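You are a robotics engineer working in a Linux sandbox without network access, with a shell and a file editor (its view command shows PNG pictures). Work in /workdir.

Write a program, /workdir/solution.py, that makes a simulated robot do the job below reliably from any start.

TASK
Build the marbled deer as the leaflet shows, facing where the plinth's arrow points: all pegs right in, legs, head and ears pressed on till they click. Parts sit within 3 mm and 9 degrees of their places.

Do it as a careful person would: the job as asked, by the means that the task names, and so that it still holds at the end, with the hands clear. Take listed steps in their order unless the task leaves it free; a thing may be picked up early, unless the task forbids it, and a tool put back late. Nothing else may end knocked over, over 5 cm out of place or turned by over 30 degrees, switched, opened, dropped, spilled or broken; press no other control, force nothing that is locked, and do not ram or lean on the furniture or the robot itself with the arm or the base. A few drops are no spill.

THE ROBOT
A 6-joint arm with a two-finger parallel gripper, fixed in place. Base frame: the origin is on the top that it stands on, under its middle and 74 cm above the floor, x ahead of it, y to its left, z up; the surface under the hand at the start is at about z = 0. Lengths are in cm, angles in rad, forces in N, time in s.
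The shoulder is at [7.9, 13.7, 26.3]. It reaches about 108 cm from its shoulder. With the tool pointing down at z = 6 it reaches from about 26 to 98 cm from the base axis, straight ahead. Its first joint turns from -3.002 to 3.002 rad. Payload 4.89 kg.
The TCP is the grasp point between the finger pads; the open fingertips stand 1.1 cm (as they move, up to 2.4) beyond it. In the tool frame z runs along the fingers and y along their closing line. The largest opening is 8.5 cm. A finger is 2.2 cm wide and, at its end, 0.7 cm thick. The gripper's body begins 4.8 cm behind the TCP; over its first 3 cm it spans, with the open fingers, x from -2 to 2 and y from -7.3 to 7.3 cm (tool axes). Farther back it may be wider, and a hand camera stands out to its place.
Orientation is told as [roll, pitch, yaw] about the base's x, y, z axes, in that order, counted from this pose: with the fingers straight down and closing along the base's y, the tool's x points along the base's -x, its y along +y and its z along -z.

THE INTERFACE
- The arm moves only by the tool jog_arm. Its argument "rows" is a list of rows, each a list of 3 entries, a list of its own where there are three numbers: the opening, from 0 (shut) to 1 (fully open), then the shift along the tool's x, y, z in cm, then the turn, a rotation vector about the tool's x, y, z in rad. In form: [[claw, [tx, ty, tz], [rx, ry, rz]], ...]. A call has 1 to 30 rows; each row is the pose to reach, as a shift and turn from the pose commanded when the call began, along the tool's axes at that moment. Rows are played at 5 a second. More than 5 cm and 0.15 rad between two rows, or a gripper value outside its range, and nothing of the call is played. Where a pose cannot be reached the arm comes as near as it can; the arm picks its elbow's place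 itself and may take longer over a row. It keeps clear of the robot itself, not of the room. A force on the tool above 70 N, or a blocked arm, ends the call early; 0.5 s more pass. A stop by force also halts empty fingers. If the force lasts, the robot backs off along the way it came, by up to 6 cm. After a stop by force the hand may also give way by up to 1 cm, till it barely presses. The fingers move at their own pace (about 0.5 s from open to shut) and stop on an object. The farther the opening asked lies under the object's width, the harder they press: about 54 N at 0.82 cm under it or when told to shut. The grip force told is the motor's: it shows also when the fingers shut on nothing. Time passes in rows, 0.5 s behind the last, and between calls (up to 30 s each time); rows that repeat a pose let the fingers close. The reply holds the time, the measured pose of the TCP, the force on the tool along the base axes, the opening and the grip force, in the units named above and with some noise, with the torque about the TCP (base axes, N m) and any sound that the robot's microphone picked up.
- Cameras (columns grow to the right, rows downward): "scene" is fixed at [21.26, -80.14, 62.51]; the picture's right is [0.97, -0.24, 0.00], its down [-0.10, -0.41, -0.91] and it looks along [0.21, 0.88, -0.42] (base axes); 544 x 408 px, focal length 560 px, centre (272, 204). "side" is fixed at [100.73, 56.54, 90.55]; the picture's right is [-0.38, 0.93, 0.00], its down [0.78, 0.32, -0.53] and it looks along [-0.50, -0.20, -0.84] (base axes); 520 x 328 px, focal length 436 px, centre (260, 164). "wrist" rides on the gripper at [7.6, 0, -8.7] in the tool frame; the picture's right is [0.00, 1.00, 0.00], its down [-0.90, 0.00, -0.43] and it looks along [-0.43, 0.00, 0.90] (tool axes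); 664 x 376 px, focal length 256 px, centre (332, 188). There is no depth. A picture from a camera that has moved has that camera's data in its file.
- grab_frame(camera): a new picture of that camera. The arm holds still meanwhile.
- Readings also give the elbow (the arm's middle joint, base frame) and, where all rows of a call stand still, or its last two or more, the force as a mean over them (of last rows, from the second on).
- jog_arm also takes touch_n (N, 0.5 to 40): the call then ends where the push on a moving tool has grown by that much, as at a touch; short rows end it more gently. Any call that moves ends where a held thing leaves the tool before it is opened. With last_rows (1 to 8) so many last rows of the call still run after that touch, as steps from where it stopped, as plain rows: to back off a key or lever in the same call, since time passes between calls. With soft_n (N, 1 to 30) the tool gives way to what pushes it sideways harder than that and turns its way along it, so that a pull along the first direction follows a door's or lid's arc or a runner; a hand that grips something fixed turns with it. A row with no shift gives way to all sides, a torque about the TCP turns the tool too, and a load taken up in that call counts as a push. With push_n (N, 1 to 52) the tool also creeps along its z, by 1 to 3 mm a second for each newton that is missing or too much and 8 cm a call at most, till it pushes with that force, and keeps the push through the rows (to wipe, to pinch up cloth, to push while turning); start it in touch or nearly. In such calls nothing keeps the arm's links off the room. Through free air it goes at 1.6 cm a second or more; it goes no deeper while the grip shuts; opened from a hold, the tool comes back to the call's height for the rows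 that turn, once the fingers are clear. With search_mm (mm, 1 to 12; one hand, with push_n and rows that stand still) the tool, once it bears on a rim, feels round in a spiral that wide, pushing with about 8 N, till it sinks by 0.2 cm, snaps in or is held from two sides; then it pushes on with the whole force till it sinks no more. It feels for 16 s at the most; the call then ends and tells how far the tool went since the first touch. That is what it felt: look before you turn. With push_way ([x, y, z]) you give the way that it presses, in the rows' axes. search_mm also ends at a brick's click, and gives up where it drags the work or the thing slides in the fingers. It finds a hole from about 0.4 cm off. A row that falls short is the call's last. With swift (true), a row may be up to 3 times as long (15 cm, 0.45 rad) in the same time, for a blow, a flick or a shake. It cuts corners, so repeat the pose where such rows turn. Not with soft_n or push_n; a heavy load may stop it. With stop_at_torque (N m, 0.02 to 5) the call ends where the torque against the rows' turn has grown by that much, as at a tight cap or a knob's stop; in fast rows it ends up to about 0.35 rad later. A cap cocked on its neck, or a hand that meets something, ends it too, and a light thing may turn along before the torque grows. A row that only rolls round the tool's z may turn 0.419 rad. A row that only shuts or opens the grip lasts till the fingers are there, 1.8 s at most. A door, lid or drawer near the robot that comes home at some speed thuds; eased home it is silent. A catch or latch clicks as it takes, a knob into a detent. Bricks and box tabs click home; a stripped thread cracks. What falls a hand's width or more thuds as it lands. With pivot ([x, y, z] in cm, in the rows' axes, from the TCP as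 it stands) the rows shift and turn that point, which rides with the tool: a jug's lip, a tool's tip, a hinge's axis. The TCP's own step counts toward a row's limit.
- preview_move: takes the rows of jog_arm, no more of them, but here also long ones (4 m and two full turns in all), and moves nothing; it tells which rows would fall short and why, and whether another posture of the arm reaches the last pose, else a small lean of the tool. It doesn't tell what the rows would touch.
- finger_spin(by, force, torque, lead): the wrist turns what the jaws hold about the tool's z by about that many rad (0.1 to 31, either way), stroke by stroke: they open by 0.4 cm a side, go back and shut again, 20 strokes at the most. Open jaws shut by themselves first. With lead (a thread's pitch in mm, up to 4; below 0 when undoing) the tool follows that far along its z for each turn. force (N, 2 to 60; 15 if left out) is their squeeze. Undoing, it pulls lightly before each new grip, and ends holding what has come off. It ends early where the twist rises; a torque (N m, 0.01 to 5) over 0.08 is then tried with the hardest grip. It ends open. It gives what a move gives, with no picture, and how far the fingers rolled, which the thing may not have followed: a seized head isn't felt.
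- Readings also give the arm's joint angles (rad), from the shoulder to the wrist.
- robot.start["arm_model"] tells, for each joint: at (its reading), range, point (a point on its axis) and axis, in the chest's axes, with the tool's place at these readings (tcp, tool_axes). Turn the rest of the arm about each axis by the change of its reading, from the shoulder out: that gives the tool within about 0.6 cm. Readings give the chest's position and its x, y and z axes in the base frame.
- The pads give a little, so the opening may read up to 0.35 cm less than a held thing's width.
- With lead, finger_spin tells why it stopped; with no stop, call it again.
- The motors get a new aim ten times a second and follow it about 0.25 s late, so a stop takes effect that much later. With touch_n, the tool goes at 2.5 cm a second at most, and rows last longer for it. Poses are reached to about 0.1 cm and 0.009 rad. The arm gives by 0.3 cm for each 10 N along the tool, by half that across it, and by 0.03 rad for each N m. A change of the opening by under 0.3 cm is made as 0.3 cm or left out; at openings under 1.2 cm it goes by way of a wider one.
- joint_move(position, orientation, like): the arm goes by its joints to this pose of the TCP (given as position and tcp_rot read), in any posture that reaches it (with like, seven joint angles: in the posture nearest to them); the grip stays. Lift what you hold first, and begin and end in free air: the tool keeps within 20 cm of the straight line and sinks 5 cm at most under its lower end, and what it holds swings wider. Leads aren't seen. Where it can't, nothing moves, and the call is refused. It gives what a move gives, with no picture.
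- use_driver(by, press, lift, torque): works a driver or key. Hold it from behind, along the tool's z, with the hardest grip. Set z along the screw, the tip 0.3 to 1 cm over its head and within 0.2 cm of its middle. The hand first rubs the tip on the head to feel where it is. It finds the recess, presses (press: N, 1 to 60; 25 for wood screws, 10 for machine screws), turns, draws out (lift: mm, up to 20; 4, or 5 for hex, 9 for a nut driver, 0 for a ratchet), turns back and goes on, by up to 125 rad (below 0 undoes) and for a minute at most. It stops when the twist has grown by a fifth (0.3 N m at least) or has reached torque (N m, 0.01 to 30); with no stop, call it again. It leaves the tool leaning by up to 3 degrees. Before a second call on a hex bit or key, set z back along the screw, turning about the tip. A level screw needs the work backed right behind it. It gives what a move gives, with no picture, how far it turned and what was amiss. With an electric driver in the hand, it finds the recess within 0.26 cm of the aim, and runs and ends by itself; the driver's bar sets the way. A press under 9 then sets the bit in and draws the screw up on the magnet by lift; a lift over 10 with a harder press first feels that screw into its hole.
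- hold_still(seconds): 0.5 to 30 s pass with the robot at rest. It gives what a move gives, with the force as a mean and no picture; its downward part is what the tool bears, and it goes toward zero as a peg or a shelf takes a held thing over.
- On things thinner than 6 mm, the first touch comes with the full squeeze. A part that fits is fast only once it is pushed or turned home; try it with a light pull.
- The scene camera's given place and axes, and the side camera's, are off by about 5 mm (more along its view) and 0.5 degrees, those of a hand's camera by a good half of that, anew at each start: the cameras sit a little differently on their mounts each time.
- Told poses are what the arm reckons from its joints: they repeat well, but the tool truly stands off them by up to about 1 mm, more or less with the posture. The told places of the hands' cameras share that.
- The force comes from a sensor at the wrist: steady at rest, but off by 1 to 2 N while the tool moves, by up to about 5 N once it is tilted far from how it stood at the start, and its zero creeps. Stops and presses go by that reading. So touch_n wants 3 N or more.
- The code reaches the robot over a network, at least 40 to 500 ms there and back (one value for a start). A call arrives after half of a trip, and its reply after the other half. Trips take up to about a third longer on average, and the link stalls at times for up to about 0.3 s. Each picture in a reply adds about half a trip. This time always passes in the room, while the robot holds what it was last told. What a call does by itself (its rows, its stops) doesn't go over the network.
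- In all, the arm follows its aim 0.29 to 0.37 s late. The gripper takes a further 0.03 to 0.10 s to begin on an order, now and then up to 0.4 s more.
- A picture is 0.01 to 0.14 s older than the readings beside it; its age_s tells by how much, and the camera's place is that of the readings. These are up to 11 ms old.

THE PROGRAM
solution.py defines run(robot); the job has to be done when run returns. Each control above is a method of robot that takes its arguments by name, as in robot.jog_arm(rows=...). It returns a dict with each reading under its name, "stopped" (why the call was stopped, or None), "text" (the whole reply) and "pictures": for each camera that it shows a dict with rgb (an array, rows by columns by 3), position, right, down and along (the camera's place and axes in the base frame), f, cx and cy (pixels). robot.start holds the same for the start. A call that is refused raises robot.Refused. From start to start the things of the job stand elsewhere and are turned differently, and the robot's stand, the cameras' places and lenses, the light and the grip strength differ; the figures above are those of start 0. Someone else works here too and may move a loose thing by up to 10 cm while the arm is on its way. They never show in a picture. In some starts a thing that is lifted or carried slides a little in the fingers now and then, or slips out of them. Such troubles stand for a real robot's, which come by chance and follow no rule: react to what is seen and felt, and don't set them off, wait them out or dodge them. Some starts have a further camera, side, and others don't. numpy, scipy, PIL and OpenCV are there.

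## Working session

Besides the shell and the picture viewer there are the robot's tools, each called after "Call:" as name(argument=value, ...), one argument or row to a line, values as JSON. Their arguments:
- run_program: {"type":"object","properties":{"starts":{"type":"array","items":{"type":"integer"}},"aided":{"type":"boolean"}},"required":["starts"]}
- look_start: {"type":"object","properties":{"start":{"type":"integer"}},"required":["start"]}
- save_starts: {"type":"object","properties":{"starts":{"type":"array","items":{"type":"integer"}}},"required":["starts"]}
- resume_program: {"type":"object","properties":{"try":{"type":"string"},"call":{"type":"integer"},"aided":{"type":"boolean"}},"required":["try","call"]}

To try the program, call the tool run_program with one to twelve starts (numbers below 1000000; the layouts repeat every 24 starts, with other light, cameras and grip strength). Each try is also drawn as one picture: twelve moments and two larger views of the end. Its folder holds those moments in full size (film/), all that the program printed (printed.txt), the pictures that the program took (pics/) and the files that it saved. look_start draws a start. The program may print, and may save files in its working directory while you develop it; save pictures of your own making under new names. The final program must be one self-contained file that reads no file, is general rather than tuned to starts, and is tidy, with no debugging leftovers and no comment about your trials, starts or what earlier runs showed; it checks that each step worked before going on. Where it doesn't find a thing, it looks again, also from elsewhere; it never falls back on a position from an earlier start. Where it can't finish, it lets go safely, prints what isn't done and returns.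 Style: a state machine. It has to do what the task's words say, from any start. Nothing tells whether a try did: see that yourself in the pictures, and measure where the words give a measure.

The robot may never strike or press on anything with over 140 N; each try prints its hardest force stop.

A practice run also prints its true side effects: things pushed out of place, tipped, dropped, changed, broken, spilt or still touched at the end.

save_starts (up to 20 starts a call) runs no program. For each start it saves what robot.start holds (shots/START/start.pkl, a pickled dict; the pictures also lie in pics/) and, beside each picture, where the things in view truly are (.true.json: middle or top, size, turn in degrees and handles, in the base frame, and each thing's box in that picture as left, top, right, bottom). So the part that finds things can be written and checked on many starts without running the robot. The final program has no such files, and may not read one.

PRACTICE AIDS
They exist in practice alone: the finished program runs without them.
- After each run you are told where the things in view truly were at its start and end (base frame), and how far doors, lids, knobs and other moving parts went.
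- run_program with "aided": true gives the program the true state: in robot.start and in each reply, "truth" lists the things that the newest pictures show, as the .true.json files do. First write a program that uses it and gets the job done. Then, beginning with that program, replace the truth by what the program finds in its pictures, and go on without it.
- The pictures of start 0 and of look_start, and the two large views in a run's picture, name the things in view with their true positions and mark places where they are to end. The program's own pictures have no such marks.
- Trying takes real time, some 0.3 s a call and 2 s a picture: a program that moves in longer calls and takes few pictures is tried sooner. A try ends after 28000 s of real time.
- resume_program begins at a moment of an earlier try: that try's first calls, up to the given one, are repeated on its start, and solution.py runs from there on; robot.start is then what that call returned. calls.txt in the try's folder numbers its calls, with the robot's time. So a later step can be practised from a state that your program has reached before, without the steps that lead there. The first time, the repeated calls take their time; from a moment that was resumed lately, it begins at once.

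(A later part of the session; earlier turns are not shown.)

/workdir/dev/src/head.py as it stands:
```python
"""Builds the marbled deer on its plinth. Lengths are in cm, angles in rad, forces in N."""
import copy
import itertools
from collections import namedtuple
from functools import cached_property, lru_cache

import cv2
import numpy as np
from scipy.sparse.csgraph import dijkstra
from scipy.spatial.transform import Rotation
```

```bash
cd /workdir/dev/src; cat h_recognise.py i_table.py
```

```text
# ---------------------------------------------------------------- recognising parts

MAIN_COLOUR = {kind: shape.solids[0].colour for kind, shape in SHAPES.items()}
LYING = np.array([1.0, 1.0, 0.25, 0.1, 0.1, 0.5])
STANDING = np.array([1.0, 1.0, 0.12, 0.006, 0.006, 0.5])
ANYHOW = np.array([1.0, 1.0, 1.0, 0.4, 0.4, 0.5])


def levelled(down):
    """The least turn that makes this direction point down."""
    axis = np.cross(down, -Z)
    size = np.linalg.norm(axis)
    return turn((axis / size if size > 1e-6 else X) * np.arctan2(size, -down[2]))


def spread_directions(n):
    z = 1 - (2 * np.arange(n) + 1) / n
    angle = np.arange(n) * np.pi * (3 - np.sqrt(5))
    return np.c_[np.sqrt(1 - z * z) * np.cos(angle), np.sqrt(1 - z * z) * np.sin(angle), z]


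def on_table(kind, R, level=0.0):
    """The pose in which a part so turned rests on the table, with its middle over the origin."""
    shape = SHAPES[kind]
    middle = R @ shape.middle
    return frame((-middle[0], -middle[1], level - (shape.points @ R[2]).min()), R)


@lru_cache(None)
def resting_poses(kind):
    """The poses in which a part can lie or stand on the table, upright first if it can stand."""
    shape = SHAPES[kind]
    bulk = [np.prod(np.ptp(solid.points, axis=0)) for solid in shape.solids]
    weight = np.average([solid.middle for solid in shape.solids], 0, bulk)
    downs = np.r_[[-Z], spread_directions(1500)]
    height = ((shape.points - weight) @ downs.T).max(0)
    lowest = height <= np.where(downs @ downs.T > np.cos(0.16), height, np.inf).min(1)
    found = [] if "ear" in kind or kind == "antler" else [-Z]
    for i in sorted(np.flatnonzero(lowest), key=lambda i: height[i]):
        if all(downs[i] @ other < np.cos(0.4) for other in found):
            found.append(downs[i])
    return [on_table(kind, levelled(down)) for down in found]


def paint(shape, T, view, corner, size, scale=1.0):
    """A picture of the shape's colours (numbered by PAINTS, 0 for none) in a window of the view."""
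    image = np.zeros(size[::-1], np.uint8)
    C = inverse(view.pose) @ T
    eye = inverse(C)[:3, 3]
    layers = [(np.linalg.norm(s.middle - eye), s.points[::1 + len(s.points) // 200 * 2], s.colour) for s in shape.solids]
    layers += [(0, m.points, m.colour) for m in shape.marks if unit(eye - m.points.mean(0)) @ m.normal > 0.3]
    for _, points, colour in sorted(layers, key=lambda layer: -layer[0]):
        hull = cv2.convexHull(((view.pixels(carry(C, points)) - corner) * scale * 16).clip(-1e6, 1e6).astype(np.int32))
        cv2.fillConvexPoly(image, hull, PAINTS.index(colour), cv2.LINE_8, 4)
    return image


PAINTS = ["none", "blue", "pink", "teal", "gold", "wood", "white", "black", "hole", "gap"]


class Patch:
    """A square of a view round a place, with how much each pixel speaks for each paint."""

    def __init__(self, view, place, radius, screens):
        self.view, eye = view, view.pose[:3, 3]
        depth = max((place - eye) @ view.pose[:3, 2], 3.0)
        half = radius * view.f * np.linalg.norm(place - eye) / depth ** 2
        self.scale = min(1.0, 40 / half)
        self.corner = view.project(place) - half
        self.size = (int(2 * half * self.scale) + 1,) * 2
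        pixels = self.corner + np.stack(np.meshgrid(*map(np.arange, self.size)), -1) / self.scale
        rgb = view.sample(pixels)
        rays = unit(view.rays(pixels.reshape(-1, 2)))
        hit = first_hit(list(screens) + view.screens, eye, rays, 0.1).reshape(self.size)
        self.open = view.inside(pixels) & (hit > np.linalg.norm(place - eye))
        self.free = view.inside(pixels) & np.isinf(hit)
        plain = self.free & (likeness(rgb, "white") > 0.5)
        ground = np.median(rgb[plain].mean(-1)) if plain.sum() > 20 else 1.0
        light = rgb.mean(-1) / ground
        self.like = {colour: likeness(rgb, colour) for colour in PAINTS[1:6]}
        coloured = np.max(list(self.like.values()), 0)
        self.like["white"] = likeness(rgb, "white") * (0.35 + 0.65 * ramp(light, 1.02, 1.22))
        self.like["black"] = ramp(light, 0.75, 0.45) * (1 - coloured)
        self.like["hole"] = ramp(rgb[..., 1] / ground, 0.7, 0.4)
        self.like["gap"] = 1 - self.like["teal"] / 2
        self.votes = np.array([0 * light] + [(self.like[colour] - 0.4) * self.open for colour in PAINTS[1:]], np.float32)

    def paint(self, shape, T):
        return paint(shape, T, self.view, self.corner, self.size, self.scale)

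    def slide(self, shape, T):
        """Slides the shape across the view to where its colours fit best: the gain, and the pose."""
        image = self.paint(shape, T)
        rows, columns = np.nonzero(image)
        if len(rows) < 6:
            return 0.0, T
        image = image[rows.min():rows.max() + 1, columns.min():columns.max() + 1]
        total = sum(cv2.matchTemplate(self.votes[k], (image == k).astype(np.float32), cv2.TM_CCORR) for k in np.unique(image) if k)
        _, gain, _, (column, row) = cv2.minMaxLoc(total)
        middle = carry(T, shape.middle)
        moved = self.view.on_level(self.view.project(middle) + np.array([column - columns.min(), row - rows.min()]) / self.scale, middle[2])
        return gain, shifted(T, moved - middle)

    def agreement(self, shape, T):
        """How well the shape's colours are there, and nothing of its main colour is left over round it."""
        image = self.paint(shape, T)
        inside = (image > 0) & self.open
        found = np.take_along_axis(self.votes, image[None].astype(int), 0)[0][inside] + 0.4
        width = max(3, int(0.25 * np.sqrt((image > 0).sum())))
        grow = [cv2.dilate(image, np.ones((2 * n + 1,) * 2, np.uint8)) > 0 for n in (1, width)]
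        left = ramp(self.like[shape.solids[0].colour], 0.4, 1.0)[grow[1] & ~grow[0] & self.free].sum()
        return found.sum(), len(found) + left, inside.sum() / max((image > 0).sum(), 1)


Match = namedtuple("Match", "kind pose score")


def judge(kind, result, patches):
    agreed, area, _ = np.sum([patch.agreement(SHAPES[kind], result.pose) for patch in patches], 0)
    return Match(kind, result.pose, result.score * np.sqrt(agreed / max(area, 1)))


def refine(kind, T, views, screens, windows=NEAR, spread=None, **options):
    """Fits a loose part; one that stands upright on the table is held so."""
    shape = SHAPES[kind]
    if spread is None:
        spread = LYING
        if T[2, 2] > 0.99 and abs(T[2, 3]) < 0.3 and "ear" not in kind and kind != "antler":
            spread, options["prior"] = STANDING, frame((T[0, 3], T[1, 3], -0.05), Z * heading(T[:3, 0]))
    return fit(shape, T, views, spread, windows, screens, **options)


def recognise(kinds, place, views, screens, poses=resting_poses, spread=None, tries=10):
    """The part and pose that best explain what the views show at a place, best first."""
    radius = max(SHAPES[kind].radius for kind in kinds) + 2.0
    patches = [Patch(view, place, radius, screens) for view in views if view.inside(view.project(place), 8)]
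    patches = sorted((p for p in patches if p.open.mean() > 0.3), key=lambda p: -p.open.mean() * p.size[0] / p.scale)[:3]
    if not patches:
        return []
    views, guesses = [patch.view for patch in patches], []
    for kind in kinds:
        for rest, angle in itertools.product(poses(kind), np.radians(np.arange(0, 360, 15))):
            T = frame(place * [1, 1, 0], Z * angle) @ rest
            gain, T = patches[0].slide(SHAPES[kind], T)
            for patch in patches[1:]:
                gain += np.take_along_axis(patch.votes, patch.paint(SHAPES[kind], T)[None].astype(int), 0).sum()
            guesses.append((gain, kind, T))
    chosen = []
    for gain, kind, T in sorted(guesses, key=lambda guess: -guess[0]):
        alike = [other for name, other in chosen if name == kind]
        if len(alike) < tries and len(chosen) < 2 * tries and all(apart(T, other)[1] > 0.45 for other in alike):
            chosen.append((kind, T))
    rough = [judge(kind, refine(kind, T, views, screens, (3, 2.5, 2, 1.5), spread), patches) for kind, T in chosen]
    rough = sorted(rough, key=lambda match: -match.score)[:4]
    return sorted((judge(m.kind, refine(m.kind, m.pose, views, screens, FINE, spread), patches) for m in rough), key=lambda m: -m.score)
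# ---------------------------------------------------------------- what is known of the table

SEATS = {"plinth": np.eye(4)}
for _step in STEPS:
    SEATS[_step.name] = SEATS[_step.onto] @ _step.seat
KINDS = {"plinth": "plinth", **{step.name: step.kind for step in STEPS}}


class Thing:
    """A loose part or a fixture, and where it was last seen."""

    def __init__(self, kind, pose):
        self.kind, self.pose = kind, pose

    @property
    def shape(self):
        return SHAPES[self.kind]

    @property
    def place(self):
        return carry(self.pose, self.shape.middle)

    @property
    def solids(self):
        return self.shape.moved(self.pose).solids


class Table:
    """The loose parts, the fixtures, and the deer as far as it is built."""

    def __init__(self):
        self.parts, self.fixtures, self.walls = [], [], []
        self.plinth = None
        self.known_top = []
        self.built = {"plinth": np.eye(4)}

    def deer(self, names=None):
        """The built parts, or those of them that are named, in the plinth's axes."""
        names = self.built if names is None else names
        return sum((SHAPES[KINDS[name]].moved(self.built[name]) for name in names), Shape())

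    def seat(self, step):
        return self.plinth @ self.built[step.onto] @ step.seat

    def surroundings(self, without=None):
        return self.walls + [solid for thing in self.parts + self.fixtures if thing is not without for solid in thing.solids]

    def solids(self, without=None):
        deer = [] if self.plinth is None else self.deer().moved(self.plinth).solids
        return self.surroundings(without) + deer

    def free_spots(self, without=None, count=2):
        """Roomy places within easy reach, on the part of the table where things have been seen to lie."""
        hull = cv2.convexHull(np.array(self.known_top, np.float32)[:, :2].copy())
        (left, near), (right, far) = hull.min((0, 1)), hull.max((0, 1))
        spots = np.array([(x, y, 0) for x in np.arange(left, right, 2) for y in np.arange(near, far, 2)
                          if cv2.pointPolygonTest(hull, (float(x), float(y)), True) > -3])
        room = np.min([solid.gap(spots + 2 * Z) for solid in self.solids(without) + STAND], 0)
        tall = np.min([solid.gap(spots + 15 * Z) for solid in self.solids(without) + STAND], 0)
        merit = np.minimum(room, 10) + 0.3 * np.minimum(tall, 22) - 0.4 * np.maximum(np.abs(np.linalg.norm(spots[:, :2] - BASE[:2], axis=1) - 60) - 12, 0)
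        chosen = []
        for i in np.argsort(-merit):
            if len(chosen) < count and room[i] > 4.5 and all(np.linalg.norm(spots[i] - other) > 10 for other in chosen):
                chosen.append(spots[i])
        return chosen


def viewpoints(place, distances, slants, mount):
    """Hand poses whose camera looks at a place, with the distance and the slant of each."""
    poses, notes = [], []
    for distance, slant, yaw in itertools.product(distances, slants, np.radians(np.arange(0, 360, 15))):
        R = turn(Z * yaw) @ HAND_DOWN @ turn(-Y * slant)
        poses.append(frame(place - R @ (mount[:3, 3] + distance * mount[:3, 2]), R))
        notes.append((distance, slant))
    return np.array(poses), *np.transpose(notes)


def hidden_share(eye, place, radius, screens):
    """How much of a ball round a place the screens hide from an eye."""
    points = place + radius * np.array([0 * X, X, -X, Y, -Y, Z])
    return np.mean(first_hit(screens, eye, points - eye) < 1)
```

```bash
cd /workdir/dev; cat src/j_builder.py; cat devkit.py lib.py build.py main_aided.py main_collect.py sheet.py
```

```text
# ---------------------------------------------------------------- the builder

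ON_TABLE = np.array([1.0, 1.0, 0.1, 0.004, 0.004, 0.2])
IN_HAND = np.array([0.1, 0.03, 0.1, 0.04, 0.1, 0.08])
PLAY_IN_FIT = np.array([0.1, 0.1, 0.08, 0.025, 0.025, 0.04])


def level(T):
    return frame((T[0, 3], T[1, 3], 0), Z * heading(T[:3, 0]))


def opening_for(grasp):
    return min(grasp.width + 1.2, FULL_WIDTH)


class Builder:
    def __init__(self, robot):
        self.hand, self.table = Hand(robot), Table()
        self.held = self.grasp = self.part = None

    # ------------------------------------------------------------ moving and looking

    def balls(self):
        balls = hand_balls(self.hand.width)
        if self.held is None:
            return balls
        return np.r_[balls, [np.r_[solid.middle, 0.9 * solid.radius] for solid in self.held.solids]]

    def travel(self, T):
        poses = route(self.hand.aim, T, self.balls(), self.table.solids(), 12.5 if self.held is None else 0.0)
        if poses is not None:
            self.hand.go(poses)
        return poses is not None

    def look(self):
        view = self.hand.look()
        view.bare = from_hand(view)
        if self.held is not None:
            view.screens = view.screens + [solid.moved(view.holder) for solid in self.held.solids]
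        return view

    def look_at(self, place, radius, earlier=(), slant=0.0, without=None, towards=None, distance=None):
        """A close picture of a place, from another side than the earlier views or along towards."""
        distance = distance or 12.5 + 0.9 * radius
        mount = self.hand.camera.mount
        poses, distances, slants = viewpoints(place, distance + np.array([0, 3, 7, 13]), (-0.4, 0, 0.25, 0.5, 0.75), mount)
        gaps = clearance(poses, self.balls(), self.table.solids())
        sights = (poses @ mount)[:, :3, 2]
        cost = 0.25 * np.abs(np.nan_to_num(joints(poses)) - joints(self.hand.aim)).max(1) + 0.15 * (distances - distance) + 1.5 * np.abs(slants - slant)
        for view in earlier:
            cost += 3 * ramp(sights @ unit(place - view.pose[:3, 3]), 0.8, 1.0)
        if towards is not None:
            cost += 3 * (1 - sights @ towards)
        screens = self.table.surroundings(without) if without is None else self.table.solids(without)
        some = sorted(np.flatnonzero(gaps > 1.2), key=lambda i: cost[i])[:40]
        for i in sorted(some, key=lambda i: cost[i] + 4 * hidden_share((poses[i] @ mount)[:3, 3], place, 0.6 * radius, screens))[:8]:
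            if self.travel(poses[i]):
                return self.look()
        raise Trouble("there is no way to a place to look from")

    def calibrate(self):
        """Finds where the camera truly sits, from the pads and from the plinth seen from all sides."""
        hand, table, targets = self.hand, self.table, []
        for width in (2.5, FULL_WIDTH):
            hand.set_opening(width)
            view = from_hand(hand.look())
            view.screens = []
            targets.append([pad_shape(hand.width), np.eye(4), [view], [0.01] * 3 + [1e-3] * 3])
        calibrate(hand.camera, targets, WIDE)
        views = []
        for slant in (0, 0, 0, 0.4):
            views.append(self.look_at(carry(table.plinth, 1.6 * Z), 5, views, slant))
            views[-1].screens += table.surroundings()
        table.plinth = fit(table.deer(), table.plinth, views, ON_TABLE, WIDE).pose
        targets.append([table.deer(), table.plinth, views, [1, 1, 1, 0.003, 0.003, 0.2]])
        calibrate(hand.camera, targets, NEAR + FINE)
        table.plinth = targets[-1][1]
        log("camera", twist(hand.told_mount, hand.camera.mount), "plinth", table.plinth[:3, 3])
        snap("calib", [(v, t[0], t[1]) for t in targets for v in t[2]])

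    # ------------------------------------------------------------ picking

    def inspect(self, part):
        """Looks closely at a loose part and finds how it lies."""
        views = []
        for slant in (0, 0.3):
            views.append(self.look_at(part.place, part.shape.radius, views, slant, part))
        screens = self.table.solids(part)
        kinds = ["left ear", "right ear"] if "ear" in part.kind else [part.kind]
        if part.pose[2, 2] > 0.98:
            result = refine(part.kind, part.pose, views, screens, NEAR + FINE)
            best = Match(part.kind, result.pose, result.score)
        else:
            best = recognise(kinds, part.place, views, screens)[0]
        log("inspect", best.kind, best.score, twist(part.pose, best.pose))
        part.kind, part.pose = best.kind, best.pose
        snap("inspect", [(v, part.shape, part.pose, screens) for v in views])
        self.views = views
        return best.score

    def pick(self, part, options):
        hand = self.hand
        for grasp in options[:10]:
            if self.travel(part.pose @ grasp.hand @ frame(-Z * 4)):
                break
        else:
            raise Trouble(f"there is no way to the {part.kind}")
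        log("grasp", grasp.width, grasp.centre, grasp.hand[:3, 1], grasp.hand[:3, 2], grasp.hand[:3, 0])
        view, screens = self.look(), self.table.solids(part)
        result = refine(part.kind, part.pose, self.views + [view], screens, FINE)
        last = fit(part.shape, result.pose, [view], [0.1, 0.1, 0.02, 0.01, 0.01, 0.02], FINE, screens)
        log("before grip", result.score, last.score, twist(part.pose, last.pose))
        snap("pregrasp", [(view, part.shape, last.pose, screens)])
        part.pose = last.pose
        goal = part.pose @ grasp.hand
        hand.opening = opening_for(grasp)
        hand.settle(goal @ frame(-Z * 4))
        if hand.feel(goal[:3, 2] * 4, 6, 0.25):
            raise Trouble(f"the fingers met something on their way round the {part.kind}")
        hand.set_opening(max(grasp.width - 1.0, 0), gently=True)
        log("gripped", hand.width, grasp.width)
        if not -0.5 < hand.width - grasp.width < 0.25:
            raise Trouble(f"the fingers did not close on the {part.kind}")
        inside = inverse(hand.pose) @ part.pose
        self.table.parts.remove(part)
        self.held, self.grasp = Thing(part.kind, shifted(inside, -Y * carry(inside, grasp.centre)[1])), grasp
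        hand.move(shifted(hand.aim, Z * 3), 0.5)

    def find_in_hand(self, views):
        held = self.held
        result = fit(held.shape, held.pose, [view.bare for view in views], IN_HAND, NEAR + FINE, pivot=self.grasp.centre)
        log("in hand", result.score, twist(held.pose, result.pose), result.spread)
        snap("inhand", [(view.bare, held.shape, result.pose) for view in views[:2]])
        held.pose = result.pose

    def set_down(self, pose):
        hand, held = self.hand, self.held
        if not self.travel(shifted(pose @ inverse(held.pose), Z * 2.5)):
            raise Trouble(f"there is no way to set the {held.kind} down")
        self.find_in_hand([self.look()])
        hand.settle(shifted(pose @ inverse(held.pose), Z * 0.5))
        touched = hand.feel(-Z * 0.8, 3.5, 0.06)
        part = Thing(held.kind, hand.pose @ held.pose)
        log("set down", touched, twist(pose, part.pose))
        self.table.parts.append(part)
        self.let_go()
        return part

    # ------------------------------------------------------------ fitting a part

    def hand_at(self, step, out, seat=None):
        """The hand's pose with the held part so far out from its seat."""
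        seat = self.table.seat(step) if seat is None else seat
        return seat @ frame(-step.way * out) @ inverse(self.held.pose)

    def find_seat(self, step, views):
        table = self.table
        screens = table.surroundings()
        whole = fit(table.deer(), table.plinth, views, ON_TABLE, NEAR, screens)
        log("deer", whole.score, twist(table.plinth, whole.pose))
        table.plinth = whole.pose
        if step.onto == "plinth":
            snap("seat", [(v, table.deer(), table.plinth, screens) for v in views])
            return table.seat(step)
        screens = screens + table.deer([name for name in table.built if name != step.onto]).moved(table.plinth).solids
        start = table.plinth @ table.built[step.onto]
        own = fit(SHAPES[KINDS[step.onto]], start, views, PLAY_IN_FIT, FINE, screens)
        log("onto", own.score, twist(start, own.pose), own.spread)
        snap("seat", [(v, SHAPES[KINDS[step.onto]], own.pose, screens) for v in views])
        return own.pose @ step.seat

    def aim(self, step):
        hand = self.hand
        over = self.hand_at(step, step.depth + 2.0)
        if not self.travel(over):
            raise Trouble(f"there is no way to the place of the {step.name}")
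        shifts = [way * 3.0 + Z * up for way in (over[:3, 1], -over[:3, 1], over[:3, 0], -over[:3, 0]) for up in (0.5, 3)]
        gaps = clearance([shifted(over, shift) for shift in shifts], self.balls(), self.table.solids())
        free = [shift for shift, gap in zip(shifts, gaps) if gap > min(0.8, gaps.max() - 0.1)]
        views = []
        for shift in (free[0], max(free, key=lambda other: np.linalg.norm(other - free[0]))):
            hand.move(shifted(over, shift))
            views.append(self.look())
        self.find_in_hand(views)
        seat = self.find_seat(step, views)
        hand.move(self.hand_at(step, step.depth + 2.0, seat))
        hand.settle(self.hand_at(step, step.depth + 0.5, seat))
        views.append(self.look())
        self.find_in_hand(views)
        return self.find_seat(step, views)

    def short_of(self, step, seat):
        """How far the held part still is from its seat."""
        return -twist(seat, self.hand.pose @ self.held.pose)[:3] @ step.way

    def insert(self, step, seat):
        hand = self.hand
        hand.settle(self.hand_at(step, step.depth + 0.3, seat))
        base, before = hand.rest(), hand.clicks
        way = seat[:3, :3] @ step.way
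        goal = shifted(hand.aim, way * (step.depth + 0.5))
        for force in (4, 6, 8):
            stopped = hand.play(straight(hand.aim, goal, 0.08), touch_n=force)
            log("touch", bool(stopped), self.short_of(step, seat), (hand.rest() - base) @ seat[:3, :3])
            if not stopped or self.short_of(step, seat) < 0.1:
                break
        if step.clicks:
            for force in (20, 30, 37, 44, 51):
                hand.play([hand.aim], rest=12, push_n=force, push_way=(way @ hand.aim[:3, :3]).tolist())
                log("push", force, self.short_of(step, seat), (hand.force - base) @ seat[:3, :3])
                if hand.clicks > before:
                    break
        view = self.look()
        self.find_in_hand([view])
        log("seated", self.short_of(step, seat))

    def let_go(self):
        hand = self.hand
        hand.set_opening(min(self.grasp.width + 0.8, FULL_WIDTH), gently=True)
        self.held = None
        hand.move(hand.aim @ frame(-Z * 4), 0.6)
        hand.set_opening(FULL_WIDTH)

    def check(self, step):
        table = self.table
        shape, seat = SHAPES[step.kind], table.seat(step)
        views = [self.look()]
        views.append(self.look_at(carry(seat, shape.middle), shape.radius + 2, views, 0.5))
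        others = [name for name in table.built if name != step.name]
        whole = fit(table.deer(others), table.plinth, views, ON_TABLE, NEAR, table.surroundings() + shape.moved(seat).solids)
        log("deer", whole.score, twist(table.plinth, whole.pose))
        table.plinth = whole.pose
        seat = table.seat(step)
        screens = table.surroundings() + table.deer(others).moved(table.plinth).solids
        result = fit(shape, seat, views, [0.3] * 3 + [0.1] * 3, NEAR + FINE, screens, pivot=0 * Z)
        log("CHECK", step.name, result.score, twist(seat, result.pose), result.spread)
        snap("check", [(v, shape, result.pose, screens) for v in views])

    def build(self, step):
        near = [part for part in self.table.parts if part.kind == step.kind or "ear" in part.kind and "ear" in step.kind]
        for part in sorted(near, key=lambda part: np.linalg.norm(part.place - self.table.plinth[:3, 3])):
            self.inspect(part)
            if part.kind == step.kind:
                break
        for _ in range(3):
            seat, solids = self.table.seat(step), self.table.solids(part)
            options = direct_grasps(part, seat, step, solids)
            log("direct", len(options), [g.cost for g in options[:1]])
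            if options and options[0].cost < 5:
                break
            cost, pose, firsts = stopover(part, seat, step, self.table.free_spots(part), solids)
            log("stopover", cost, pose[:3, 3], pose[2, :3], len(firsts))
            if options and options[0].cost < cost + 1:
                break
            self.pick(part, firsts)
            part = self.set_down(pose)
            self.inspect(part)
        self.pick(part, options)
        self.insert(step, self.aim(step))
        self.table.built[step.name] = SEATS[step.name]
        self.let_go()
        self.check(step)
# ---- development only
import pickle as _pickle, time as _time, os as _os, traceback as _tb, sys as _sys
np.set_printoptions(precision=3, suppress=True, linewidth=200)
_STATE = dict(n=0, t0=_time.time(), snaps=0)
def log(*a):
    with open("log.txt", "a") as f:
        print(f"[{_STATE['n']}]", *[round(float(x), 3) if isinstance(x, (float, np.floating)) else x for x in a], file=f)
def _draw(view, shape, T, screens=(), size=280):
    e = outline(shape, T, view, screens, 1.5); o, w = find_edges(view, e, 1.)
    P = np.clip(view.project(carry(T, shape.points)), 0, view.size); c = (P.min(0) + P.max(0)) / 2; h = max(np.ptp(P, axis=0).max() / 2 + 10, 25); k = size / (2 * h)
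    M = np.array([[-k, 0, size / 2 + k * c[0]], [0, -k, size / 2 + k * c[1]]])
    im = cv2.warpAffine(np.clip(view.rgb * view.grey, 0, 255).astype(np.uint8)[:, :, ::-1].copy(), M, (size, size), flags=cv2.INTER_CUBIC)
    for p, oo, ww in zip(e.pixels @ M[:, :2].T + M[:, 2], o, w):
        cv2.circle(im, tuple((p * 8).round().astype(int)), 5, (0, 255, 0) if abs(oo) < .7 and ww > .15 else (0, 0, 255), -1, cv2.LINE_AA, 3)
    return im
def snap(label, items):
    if not items: return
    im = np.hstack([_draw(*i) for i in items])
    cv2.putText(im, f"{_STATE['n']} {label}", (3, 14), 0, .5, (0, 255, 255), 1)
    _STATE['snaps'] += 1
    cv2.imwrite(f"s{_STATE['n']:04d}_{label}.jpg", im, [1, 90])
def _slim(r):
    r = dict(r); r['pictures'] = {k: dict(p, rgb=cv2.imencode('.png', np.asarray(p['rgb']))[1]) for k, p in r.get('pictures', {}).items()}
    return r
class _Recorder:
    def __init__(s, robot):
        s.robot, s.start, s.Refused = robot, robot.start, robot.Refused
        s.f = open("replies.pkl", "wb"); _pickle.dump((_STATE['n'], 'start', {}, _slim(robot.start)), s.f)
    def __getattr__(s, name):
        def call(**kw):
            r = getattr(s.robot, name)(**kw); _STATE['n'] += 1
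            _pickle.dump((_STATE['n'], name, kw, _slim(r)), s.f); s.f.flush()
            if name != 'grab_frame':
                known = ('stopped in', 'time_s', 'position', 'tcp_rot', 'force', 'mean force', 'torque', 'width', 'finger_force', 'joint', 'elbow', 'chest')
                extra = [l for l in r['text'].split('\n') if not l.startswith(known)]
                opts = {k: (np.round(v, 2).tolist()) for k, v in kw.items() if k != 'rows'}
                with open("calls.log", "a") as f:
                    print(f"[{_STATE['n']}] t={r.get('time_s')} {name} {len(kw.get('rows', []))} {opts or ''} p={r.get('position')} F={r.get('mean force', r.get('force'))} M={r.get('torque')} w={r.get('width')} g={r.get('finger_force')} {(r['stopped'] or '')[:60]} {extra or ''}", file=f)
                if extra or r['stopped'] and not opts: log('   !', (r['stopped'] or '')[:80], extra)
            return r
        return call
def keep(builder, label):
    robot, builder.hand.robot = builder.hand.robot, None
    try: _pickle.dump(_freeze(builder), open(f"k{_STATE['n']:04d}_{label.replace(' ', '_')}.pkl", "wb"))
    finally: builder.hand.robot = robot
def _freeze(o):
    if isinstance(o, View): return None
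    if isinstance(o, tuple) and hasattr(o, '_fields'): return ('@nt', type(o).__name__, [_freeze(x) for x in o])
    if isinstance(o, list): return [_freeze(x) for x in o]
    if isinstance(o, dict): return {k: _freeze(v) for k, v in o.items() if k not in ('pictures', 'truth')}
    if type(o).__name__ in ('Builder', 'Hand', 'Table', 'Thing', 'Camera', 'Solid'): return ('@obj', type(o).__name__, _freeze(o.__dict__), id(o))
    return o
def _thaw(o, seen):
    if isinstance(o, tuple) and o and isinstance(o[0], str) and o[0] == '@nt': return globals()[o[1]](*[_thaw(x, seen) for x in o[2]])
    if isinstance(o, tuple) and o and isinstance(o[0], str) and o[0] == '@obj':
        if o[3] not in seen:
            x = seen[o[3]] = object.__new__(globals()[o[1]]); x.__dict__.update(_thaw(o[2], seen))
        return seen[o[3]]
    if isinstance(o, list): return [_thaw(x, seen) for x in o]
    if isinstance(o, dict): return {k: _thaw(v, seen) for k, v in o.items()}
    return o
def truth_things(truth):
    out = []
    for t in truth:
        kind = {'collar': 'collar', 'ear': 'left ear'}.get(t['name'].split()[-1], t['name'].split()[-1])
        if kind not in SHAPES: continue
        R = turn(Z * np.radians(t['yaw'])); sh = SHAPES[kind]
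        if t['tilt'] > 20: R = R @ turn(X * np.pi / 2)
        T = frame(np.array(t['centre']) - R @ sh.middle, R)
        if kind == 'leaflet': T = frame(np.array(t['centre']) * [1, 1, 0], R)
        if t['tilt'] == 0 and kind != 'antler': T[2, 3] = 0
        out.append(Thing(kind, T))
    return out
import glob,pickle,sys,os,inspect,time
import types
for f in ['head']+sorted(os.path.basename(x)[:-3] for x in glob.glob('/workdir/dev/src/?_*.py')):
    p=f'/workdir/dev/src/{f}.py'; exec(compile(open(p).read(),p,'exec'))
np.set_printoptions(precision=3,suppress=True,linewidth=170)
def grid(ims,n):
    h=max(i.shape[0] for i in ims);w=max(i.shape[1] for i in ims);r=(len(ims)+n-1)//n
    o=np.zeros((r*h,n*w,3),np.uint8)
    for k,i in enumerate(ims): o[k//n*h:k//n*h+i.shape[0],k%n*w:k%n*w+i.shape[1]]=i
    return o
def draw(view,shape,T,screens=(),size=300,label='',half=None):
    e=outline(shape,T,view,screens,1.5); o,w=find_edges(view,e,1.)
    P=view.project(carry(T,shape.points)); P=np.clip(P,0,view.size); c=(P.min(0)+P.max(0))/2; h=half or max(np.ptp(P,axis=0).max()/2+8,20); k=size/(2*h)
    M=np.array([[-k,0,size/2+k*c[0]],[0,-k,size/2+k*c[1]]])
    im=cv2.warpAffine(np.clip(view.rgb*view.grey,0,255).astype(np.uint8)[:,:,::-1].copy(),M,(size,size),flags=cv2.INTER_CUBIC)
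    for p,oo,ww in zip(e.pixels@M[:,:2].T+M[:,2],o,w):
        col=(0,255,0) if abs(oo)<.7 and ww>.15 else (0,0,255)
        cv2.circle(im,tuple((p*8).round().astype(int)),5,col,-1,cv2.LINE_AA,3)
    cv2.putText(im,label,(3,12),0,.42,(0,255,255),1)
    return im
exec(compile(open('/workdir/dev/devkit.py').read(),'/workdir/dev/devkit.py','exec'))
def log(*a): print(*[round(float(x),3) if isinstance(x,(float,np.floating)) else x for x in a])
def replies(run):
    d=glob.glob(f'/workdir/runs/{run}*')[0]; out=[]
    with open(d+'/replies.pkl','rb') as f:
        while True:
            try: out.append(pickle.load(f))
            except EOFError: break
    return d,out
thaw=lambda p:_thaw(pickle.load(open(p,'rb')),{})
class Replay:
    """Plays back a run's replies from call n on."""
    class Refused(Exception): pass
    def __init__(s,run,n=0):
        s.d,R=replies(run); s.R={r[0]:r for r in R}; s.n=n; _STATE['n']=n
        s.start=s.full(min(s.R)) if min(s.R)==0 else None
    def full(s,n):
        r=dict(s.R[n][3]); k=n-min(s.R)
        r['pictures']={c:dict(p,rgb=cv2.imdecode(p['rgb'],1)) for c,p in r['pictures'].items()}
        return r
    def __getattr__(s,name):
        def call(**kw):
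            s.n+=1; _STATE['n']=s.n
            if s.n not in s.R or s.R[s.n][1]!=name: raise EOFError(f'replay diverges at {s.n}: {name}')
            return s.full(s.n)
        return call
def resumed(run,label):
    d=glob.glob(f'/workdir/runs/{run}*')[0]; f=sorted(glob.glob(f'{d}/k*{label}*.pkl'))[0]
    b=thaw(f); b.hand.robot=Replay(run,int(os.path.basename(f)[1:5])); return b
os.makedirs('/tmp/rp',exist_ok=True); os.chdir('/tmp/rp')
import json
def shot_truth(s):
    tr={}
    for f in glob.glob(f'/workdir/shots/{s}/pics/*.true.json'):
        for t in json.load(open(f))['things']: tr[t['name']+str(t['centre'])]=t
    return list(tr.values())
def run_views(run):
    """all pictures of a run as (n, camera name, View), and the truth"""
    rp=Replay(run); hand=Hand(rp); out=[]; tr={}; reading=rp.start
    for n in sorted(rp.R):
        r=rp.full(n)
        for t in r.get('truth',[]): tr[t['name']+str(np.round(t['centre']))]=t
        if 'position' in r: reading=r
        for c,p in r['pictures'].items():
            if c=='wrist':
                H=camera_pose(p)@inverse(hand.told_mount); v=View(p,H,hand.camera,[s.moved(H) for s in finger_screens(min(reading['width'],8.5))])
            else: v=View(p,camera_pose(p),Camera(np.eye(4)))
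            v.hand=tool_pose(reading); out.append((n,c,v))
    return out,list(tr.values())
def bgr(v): return np.clip(v.rgb*v.grey,0,255).astype(np.uint8)[:,:,::-1].copy()
#!/usr/bin/env python3
"""build.py final | dev [main.py] [resume.pkl] [last=N]"""
import sys,glob,re,base64,os
src=['/workdir/dev/src/head.py']+sorted(glob.glob('/workdir/dev/src/?_*.py'))
text='\n\n'.join(open(f).read().strip('\n')+'\n' for f in src)
if sys.argv[1]=='final':
    text=''.join(l for l in text.splitlines(True) if not re.match(r'\s*(log|snap|keep)\(',l))
else:
    res='None'; main=None; last=99
    for a in sys.argv[2:]:
        if a.endswith('.pkl'): res=repr((int(os.path.basename(a)[1:5]),base64.b64encode(open(a,'rb').read()).decode()))
        elif a.startswith('last='): last=int(a[5:])
        else: main=a
    text+='\n\n'+open('/workdir/dev/devkit.py').read()+f'\n_RESUME={res}\n_LAST={last}\n'+open('/workdir/dev/'+(main or 'main_dev.py')).read()
compile(text,'solution.py','exec')
open('/workdir/solution.py','w').write(text); print(len(text.splitlines()),'lines')
_inspect = Builder.inspect
def _again(b, part):
    if _inspect(b, part) < 0.4:
        for t in truth_things(b.hand.robot.grab_frame(camera='side')['truth']):
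            if t.kind == part.kind and np.linalg.norm(t.place - part.place) < 11: part.pose = t.pose
        _inspect(b, part)
Builder.inspect = _again
def run(robot):
    if _RESUME:
        _STATE['n'] = _RESUME[0]
        import base64
        b = _thaw(_pickle.loads(base64.b64decode(_RESUME[1])), {}); b.hand.robot = _Recorder(robot)
    else:
        b = Builder(_Recorder(robot))
        for t in truth_things(robot.start['truth']):
            if t.kind == 'plinth': b.table.plinth = t.pose
            elif t.kind in ('block', 'leaflet'): b.table.fixtures.append(t)
            else: b.table.parts.append(t)
            if t.kind == 'leaflet': b.table.walls = [box((-80, 17, 0), (80, 40, 150), 'white').moved(t.pose)]
        b.table.known_top = [p.place for p in b.table.parts]
        b.calibrate()
    try:
        for step in STEPS[:_LAST]:
            if step.name not in b.table.built:
                keep(b, step.name); log('=====', step.name, round(_time.time() - _STATE['t0']))
                try: b.build(step)
                except Trouble as e:
                    log('trouble', e); b.hand.set_opening(8.5); b.hand.move(shifted(b.hand.aim, Z * 6)); b.build(step)
    except Exception:
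        log(_tb.format_exc()); print(_tb.format_exc()[-300:])
def run(robot):
    b = Builder(_Recorder(robot)); hand = b.hand; seen = {}
    def note(r):
        for t in r.get('truth', []): seen[t['name'] + str(np.round(t['centre']))] = t
        return r
    note(robot.start)
    hand.move(frame((*hand.aim[:2, 3], 45), hand.aim[:3, :3]))
    for cam in robot.start['pictures']: note(hand.robot.grab_frame(camera=cam))
    P = [t for t in seen.values() if 'plinth' in t['name']][0]['centre']
    bearing = polar(P)[1]
    for k, yaw in enumerate((-2.1, 0, 2.1)):
        T = frame((P[0], P[1], 45), turn(Z * (bearing - 0.22 + yaw)) @ HAND_DOWN)
        hand.go(by_joints(hand.aim, T)); note(hand.robot.grab_frame(camera='wrist'))
    for cam in robot.start['pictures']:
        if cam != 'wrist': note(hand.robot.grab_frame(camera=cam))
    for t in truth_things(seen.values()):
        if t.kind == 'plinth': b.table.plinth = t.pose
        elif t.kind in ('block', 'leaflet'): b.table.fixtures.append(t)
        else: b.table.parts.append(t)
        if t.kind == 'leaflet': L = t.pose; b.table.walls = [box((-80, 17, 0), (80, 40, 150), 'white').moved(t.pose)]
    for x, y in ((-22, -40), (-22, -18), (5, -18), (32, -14), (30, -38), (5, -42)):
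        try: b.look_at(carry(L, (x, y, 0)), 3, slant=-0.4, distance=35)
        except Trouble as e: log(x, y, e)
    _pickle.dump(list(seen.values()), open('truth.pkl', 'wb'))
#!/usr/bin/env python3
"""sheet.py run [first last] : stacks the snapshots"""
import sys,glob,cv2,numpy as np,os
run=glob.glob(f'/workdir/runs/{sys.argv[1]}*')[0]; a,b=(int(sys.argv[2]),int(sys.argv[3])) if len(sys.argv)>3 else (0,9999)
pat=sys.argv[4].split(',') if len(sys.argv)>4 else ['']
tiles=[]
for f in sorted(glob.glob(run+'/s[0-9]*.jpg')):
    if a<=int(os.path.basename(f)[1:5])<=b and any(p in f for p in pat):
        im=cv2.imread(f); tiles+=[im[:,i:i+280] for i in range(0,im.shape[1],280)]
n=5; tiles=tiles[:20]; o=np.zeros(((len(tiles)+n-1)//n*280,n*280,3),np.uint8)
for k,t in enumerate(tiles): o[k//n*280:k//n*280+280,k%n*280:k%n*280+280]=t
cv2.imwrite('/tmp/sheet.png',o); print(len(tiles))
```

```bash
cd /workdir; ls runs; for d in runs/01[0-3]*; do echo $d; ls $d | grep '^k' | tr '\n' ' '; echo; done; tail -30 runs/013*/log.txt | cut -c1-200
```

```text
002_start1
004_start4
005_start4
006_start4
007_start14
008_start4
009_start4
010_start4
011_start4
012_start1
012_start14
013_start1
014_start24
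014_start25
014_start26
014_start27
014_start28
014_start29
014_start30
014_start31
014_start32
014_start33
014_start34
014_start35
runs/010_start4
k0115_body.pkl 
runs/011_start4
k0115_body.pkl k0154_left_arm.pkl k0188_right_arm.pkl k0223_tail.pkl k0260_collar.pkl k0293_head.pkl 
runs/012_start1
k0014_left_leg.pkl k0052_right_leg.pkl k0091_body.pkl k0126_left_arm.pkl k0160_right_arm.pkl k0196_tail.pkl k0231_collar.pkl 
runs/012_start14
k0014_left_leg.pkl k0048_right_leg.pkl k0091_body.pkl 
runs/013_start1
k0231_collar.pkl k0284_head.pkl k0325_left_ear.pkl 
[304] in hand 0.923 [ 0.01  -0.022 -0.008  0.002  0.002  0.006] [0.014 0.011 0.018 0.002 0.002 0.002]
[304] deer 0.961 [-0.096 -0.029 -0.154 -0.003  0.005 -0.01 ]
[304] onto 0.953 [-0.012 -0.003  0.008 -0.007  0.001  0.005] [0.035 0.039 0.068 0.018 0.011 0.026]
[307] in hand 0.917 [ 0.003 -0.014  0.004 -0.001  0.    -0.   ] [0.012 0.009 0.015 0.002 0.002 0.002]
[307] deer 0.966 [ 0.005 -0.011 -0.013 -0.     0.    -0.   ]
[307] onto 0.963 [-0.012 -0.009  0.016 -0.008  0.     0.011] [0.032 0.039 0.067 0.016 0.01  0.025]
[311] touch True 1.446 [-0.131 -0.635  1.768]
[313] touch True 1.406 [-0.036 -0.447  2.519]
[315] touch True 1.336 [-1.244 -0.539  3.881]
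[316] push 20 0.697 [-6.559  0.8   21.623]
[317]    !  ['heard: snap']
[317] push 30 0.207 [-10.816   1.279  31.299]
[318] in hand 0.907 [-0.031 -0.007  0.011 -0.001  0.013  0.   ] [0.013 0.007 0.02  0.003 0.003 0.003]
[318] seated 0.221
[325] deer 0.917 [ 0.019 -0.037 -0.022  0.001 -0.001  0.006]
[325] CHECK head 0.886 [-0.005  0.053  0.233 -0.009 -0.003  0.003] [0.018 0.021 0.017 0.002 0.003 0.002]
[325] ===== left ear 409
[329] inspect right ear 0.968 [ 1.914  0.046 -0.075 -0.086 -0.005  0.19 ]
[332]    !  ['the forearm leant on something, up to 14 N']
[333] inspect left ear 0.922 [ 0.11   0.061 -0.059 -0.091  0.005 -0.207]
[333] direct 0 []
[333] Traceback (most recent call last):
  File "solution.py", line 1674, in run
    try: b.build(step)
         ~~~~~~~^^^^^^
  File "solution.py", line 1560, in build
    log("stopover", cost, pose[:3, 3], pose[2, :3], len(firsts))
                          ~~~~^^^^^^^
TypeError: 'NoneType' object is not subscriptable
```

```bash
cd /workdir; python3 dev/build.py dev main_aided.py runs/013_start1/k0325_left_ear.pkl; sed -n '/\[32[6-9]\]/p;/\[33[0-3]\]/p' runs/013_start1/calls.log | cut -c1-220
```

```text
1700 lines
[326] t=595.4 jog_arm 14  p=[12.07, 66.49, 5.53] F=[-1.3, 0.1, -1.0] M=[-0.01, -0.21, 0.0] w=8.53 g=0.1  
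[328] t=600.0 jog_arm 18  p=[11.45, 67.07, 5.59] F=[-1.3, 1.6, -0.6] M=[-0.21, -0.26, -0.09] w=8.53 g=0.0  
[330] t=605.0 jog_arm 17  p=[-4.77, 94.59, 5.66] F=[-1.4, -0.3, 0.4] M=[0.06, -0.24, -0.08] w=8.53 g=0.1  
[332] t=609.4 jog_arm 17  p=[-6.27, 93.98, 5.49] F=[-1.4, 2.1, 0.6] M=[-0.28, -0.25, -0.21] w=8.53 g=0.1  ['the forearm leant on something, up to 14 N']
```

Call:
resume_program(
  try="013_start1",
  call=325,
  aided=true,
)

```text
start 1: the program ran to its end; ended at 1052 s after 232 calls; force stops 0; side effects: none; picture: runs/015_start1/film.png
truly, at the start (base frame, cm): deer plinth middle [22.4, 62.4, 1.6], turned 90.0 degrees; deer body middle [19.4, 49.3, 4.6], turned 74.0 degrees; bell collar middle [28.0, 28.4, 0.6], turned -9.0 degrees; deer antler middle [15.9, 82.3, 4.3], turned 91.0 degrees; deer arm middle [41.5, 74.5, 2.7], turned -78.0 degrees; deer antler middle [15.8, 86.8, 4.3], turned -89.0 degrees; deer arm middle [33.0, 85.3, 2.7], turned -46.0 degrees; deer muzzle middle [40.7, 65.5, 1.3], turned -9.0 degrees; deer tail middle [8.7, 51.1, 1.0], turned -121.0 degrees; deer leg middle [34.6, 54.7, 1.6], turned -30.0 degrees; deer leg middle [34.2, 44.4, 1.6], turned -94.0 degrees; deer head middle [16.7, 29.3, 3.4], turned -168.0 degrees; deer ear middle [11.8, 67.3, 0.5], turned -86.0 degrees; deer ear middle [-4.8, 95.1, 0.5], turned 20.0 degrees
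truly, at the end (base frame, cm): deer plinth middle [22.4, 62.4, 1.6], turned 90.0 degrees; deer body middle [22.5, 62.4, 10.6], turned 90.0 degrees; bell collar middle [23.0, 62.5, 13.2], turned 90.0 degrees; deer antler middle [22.5, 64.4, 22.6], turned 90.0 degrees; deer arm middle [22.5, 66.9, 8.9], turned 90.0 degrees; deer antler middle [22.5, 60.5, 22.6], turned -91.0 degrees; deer arm middle [22.5, 58.0, 8.9], turned -91.0 degrees; deer muzzle middle [26.5, 62.5, 16.0], turned 90.0 degrees; deer tail middle [19.2, 62.4, 8.1], turned 90.0 degrees; deer leg middle [22.9, 64.5, 4.5], turned 88.0 degrees; deer leg middle [22.9, 60.3, 4.5], turned 91.0 degrees; deer head middle [22.4, 62.4, 16.9], turned 90.0 degrees; deer ear middle [22.4, 58.2, 21.1], turned 90.0 degrees; deer ear middle [22.4, 66.7, 21.1], turned 92.0 degrees; parts block middle [19.1, 84.6, 1.2], turned 91.0 degrees; leaflet middle [-13.8, 61.5, 13.3], turned 93.0 degrees
```

```bash
cd /workdir; cut -c1-170 runs/015_start1/log.txt | grep -v 'deer\|onto\|in hand'
```

```text
[325] ===== left ear 143
[329] inspect right ear 0.96 [ 1.937  0.055 -0.077 -0.08  -0.005  0.187]
[332]    !  ['the forearm leant on something, up to 13 N']
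[333] inspect left ear 0.919 [ 0.073  0.071 -0.028 -0.093  0.007 -0.213]
[333] direct 2 [np.float64(7.193657431796055)]
[333] stopover 17.793 [31.848 39.091  0.809] [-0.211  0.973  0.092] 2
[334]    !  ['the forearm leant on something, up to 4 N']
[334] grasp 2.086 [1.262 0.    1.79 ] [ 0.734  0.169 -0.657] [-0.11  -0.926 -0.361] [-0.67   0.337 -0.662]
[335] before grip 0.962 0.972 [ 0.022 -0.006 -0.008  0.002 -0.007  0.007]
[340] gripped 1.48 2.086
[340] trouble the fingers did not close on the left ear
[346] inspect right ear 0.964 [-0.012  0.07   0.021 -0.01   0.002  0.011]
[351] inspect left ear 0.953 [-0.937 -0.099  0.577  0.281  0.199  0.322]
[351] direct 0 []
[351] stopover 17.855 [32.195 39.545  0.665] [ 0.031  0.999 -0.019] 4
[352] grasp 2.086 [1.262 0.    1.79 ] [ 0.734 -0.169 -0.657] [-0.347 -0.926 -0.149] [-0.584  0.337 -0.739]
[353] before grip 0.978 0.96 [ 0.021 -0.007 -0.005 -0.001  0.004 -0.005]
[358] gripped 1.88 2.086
[365] set down False [ 0.049 -0.223 -0.037  0.003 -0.002  0.004]
[373] inspect left ear 0.918 [-0.082  0.217 -0.006  0.171  0.016  0.087]
[373] direct 5 [np.float64(5.305914510400765)]
[373] stopover 16.475 [32.195 39.545  0.665] [ 0.031  0.999 -0.019] 17
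[375] grasp 2.086 [1.262 0.    1.79 ] [ 0.734 -0.169 -0.657] [-0.592 -0.634 -0.498] [-0.332  0.755 -0.565]
[376] before grip 0.957 0.988 [-0.009  0.021  0.034  0.004 -0.005  0.006]
[381] gripped 2.0 2.086
[395] touch True 0.283 [0.68  0.571 1.712]
[397] touch True 0.273 [1.309 0.31  2.013]
[399] touch True 0.245 [ 0.37  -0.003  3.169]
[400] push 20 0.155 [ 2.556 -0.48  20.997]
[401]    !  ['heard: snap']
[401] push 30 -0.0 [ 4.189 -0.202 30.489]
[402] seated -0.013
[409] CHECK left ear 0.913 [0.108 0.061 0.051 0.007 0.028 0.063] [0.038 0.031 0.025 0.012 0.027 0.033]
[409] ===== right ear 310
[413] inspect right ear 0.948 [-0.003 -0.07  -0.041  0.012 -0.001 -0.015]
[413] direct 3 [np.float64(4.567287516708394)]
[414] grasp 2.086 [-1.262  0.     1.79 ] [-0.734  0.169 -0.657] [ 0.332 -0.755 -0.565] [-0.592 -0.634  0.498]
[415] before grip 0.94 0.903 [ 0.013  0.001  0.034 -0.002 -0.005  0.005]
[420] gripped 1.97 2.086
[436] touch True 0.258 [0.096 0.444 0.729]
[438] touch True 0.234 [0.697 0.055 1.476]
[440] touch True 0.2 [-0.199 -0.188  1.687]
[441] push 20 0.107 [-6.89   1.167 20.502]
[442]    !  ['heard: snap']
[442] push 30 -0.004 [-9.51   0.245 29.951]
[443] seated -0.061
[450] CHECK right ear 0.881 [-0.006  0.031 -0.032 -0.035  0.005  0.035] [0.028 0.038 0.039 0.015 0.022 0.027]
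[450] ===== left antler 393
[454] inspect antler 0.899 [ 0.187 -0.021  0.094  0.004 -0.007 -0.003]
[454] direct 18 [np.float64(9.046417243885014e-05)]
[455] grasp 0.984 [0.55 0.   4.5 ] [0. 1. 0.] [ 0.  0. -1.] [-1.  0. -0.]
[456] before grip 0.904 0.907 [ 0.018 -0.007 -0.006 -0.002 -0.003  0.005]
[461] gripped 0.99 0.984
[476] touch False -0.1 [0.683 0.237 1.816]
[477] seated -0.109
[484] CHECK left antler 0.841 [-0.004 -0.041  0.    -0.002 -0.008  0.005] [0.027 0.03  0.029 0.005 0.006 0.014]
[484] ===== right antler 443
[489] inspect antler 0.924 [ 0.052  0.05   0.097 -0.004 -0.002 -0.011]
[489] direct 12 [np.float64(5.02912719740435e-05)]
[490] grasp 0.984 [0.55 0.   4.5 ] [-0. -1. -0.] [ 0.  0. -1.] [ 1. -0.  0.]
[491] before grip 0.909 0.872 [ 0.005  0.003 -0.002  0.002  0.001  0.012]
[496] gripped 0.99 0.984
[510] touch True 0.015 [ 0.438  0.275 -0.177]
[511] seated 0.116
[518] CHECK right antler 0.852 [-0.016 -0.003  0.021 -0.001 -0.003  0.001] [0.031 0.037 0.03  0.006 0.006 0.011]
[518] ===== muzzle 503
[522] inspect muzzle 0.969 [ 0.059  0.07  -0.033 -0.001 -0.    -0.011]
[522] direct 10 [np.float64(0.8236741137510066)]
[524] grasp 3.588 [0.  0.  1.2] [1. 0. 0.] [ 0.     0.342 -0.94 ] [-0.     0.94   0.342]
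[525] before grip 0.968 1.0 [-0.025 -0.015  0.018 -0.001 -0.001  0.005]
[530] gripped 3.51 3.588
[544] touch True 1.07 [ 0.403 -1.335  2.761]
[546] touch True 0.746 [ 0.42  -2.044  4.171]
[548] touch True 0.581 [0.007 0.41  0.3  ]
[549] seated 0.599
[557] CHECK muzzle 0.231 [-0.029 -0.046 -0.185 -0.012  0.017  0.   ] [0.081 0.082 0.04  0.063 0.052 0.046]
```

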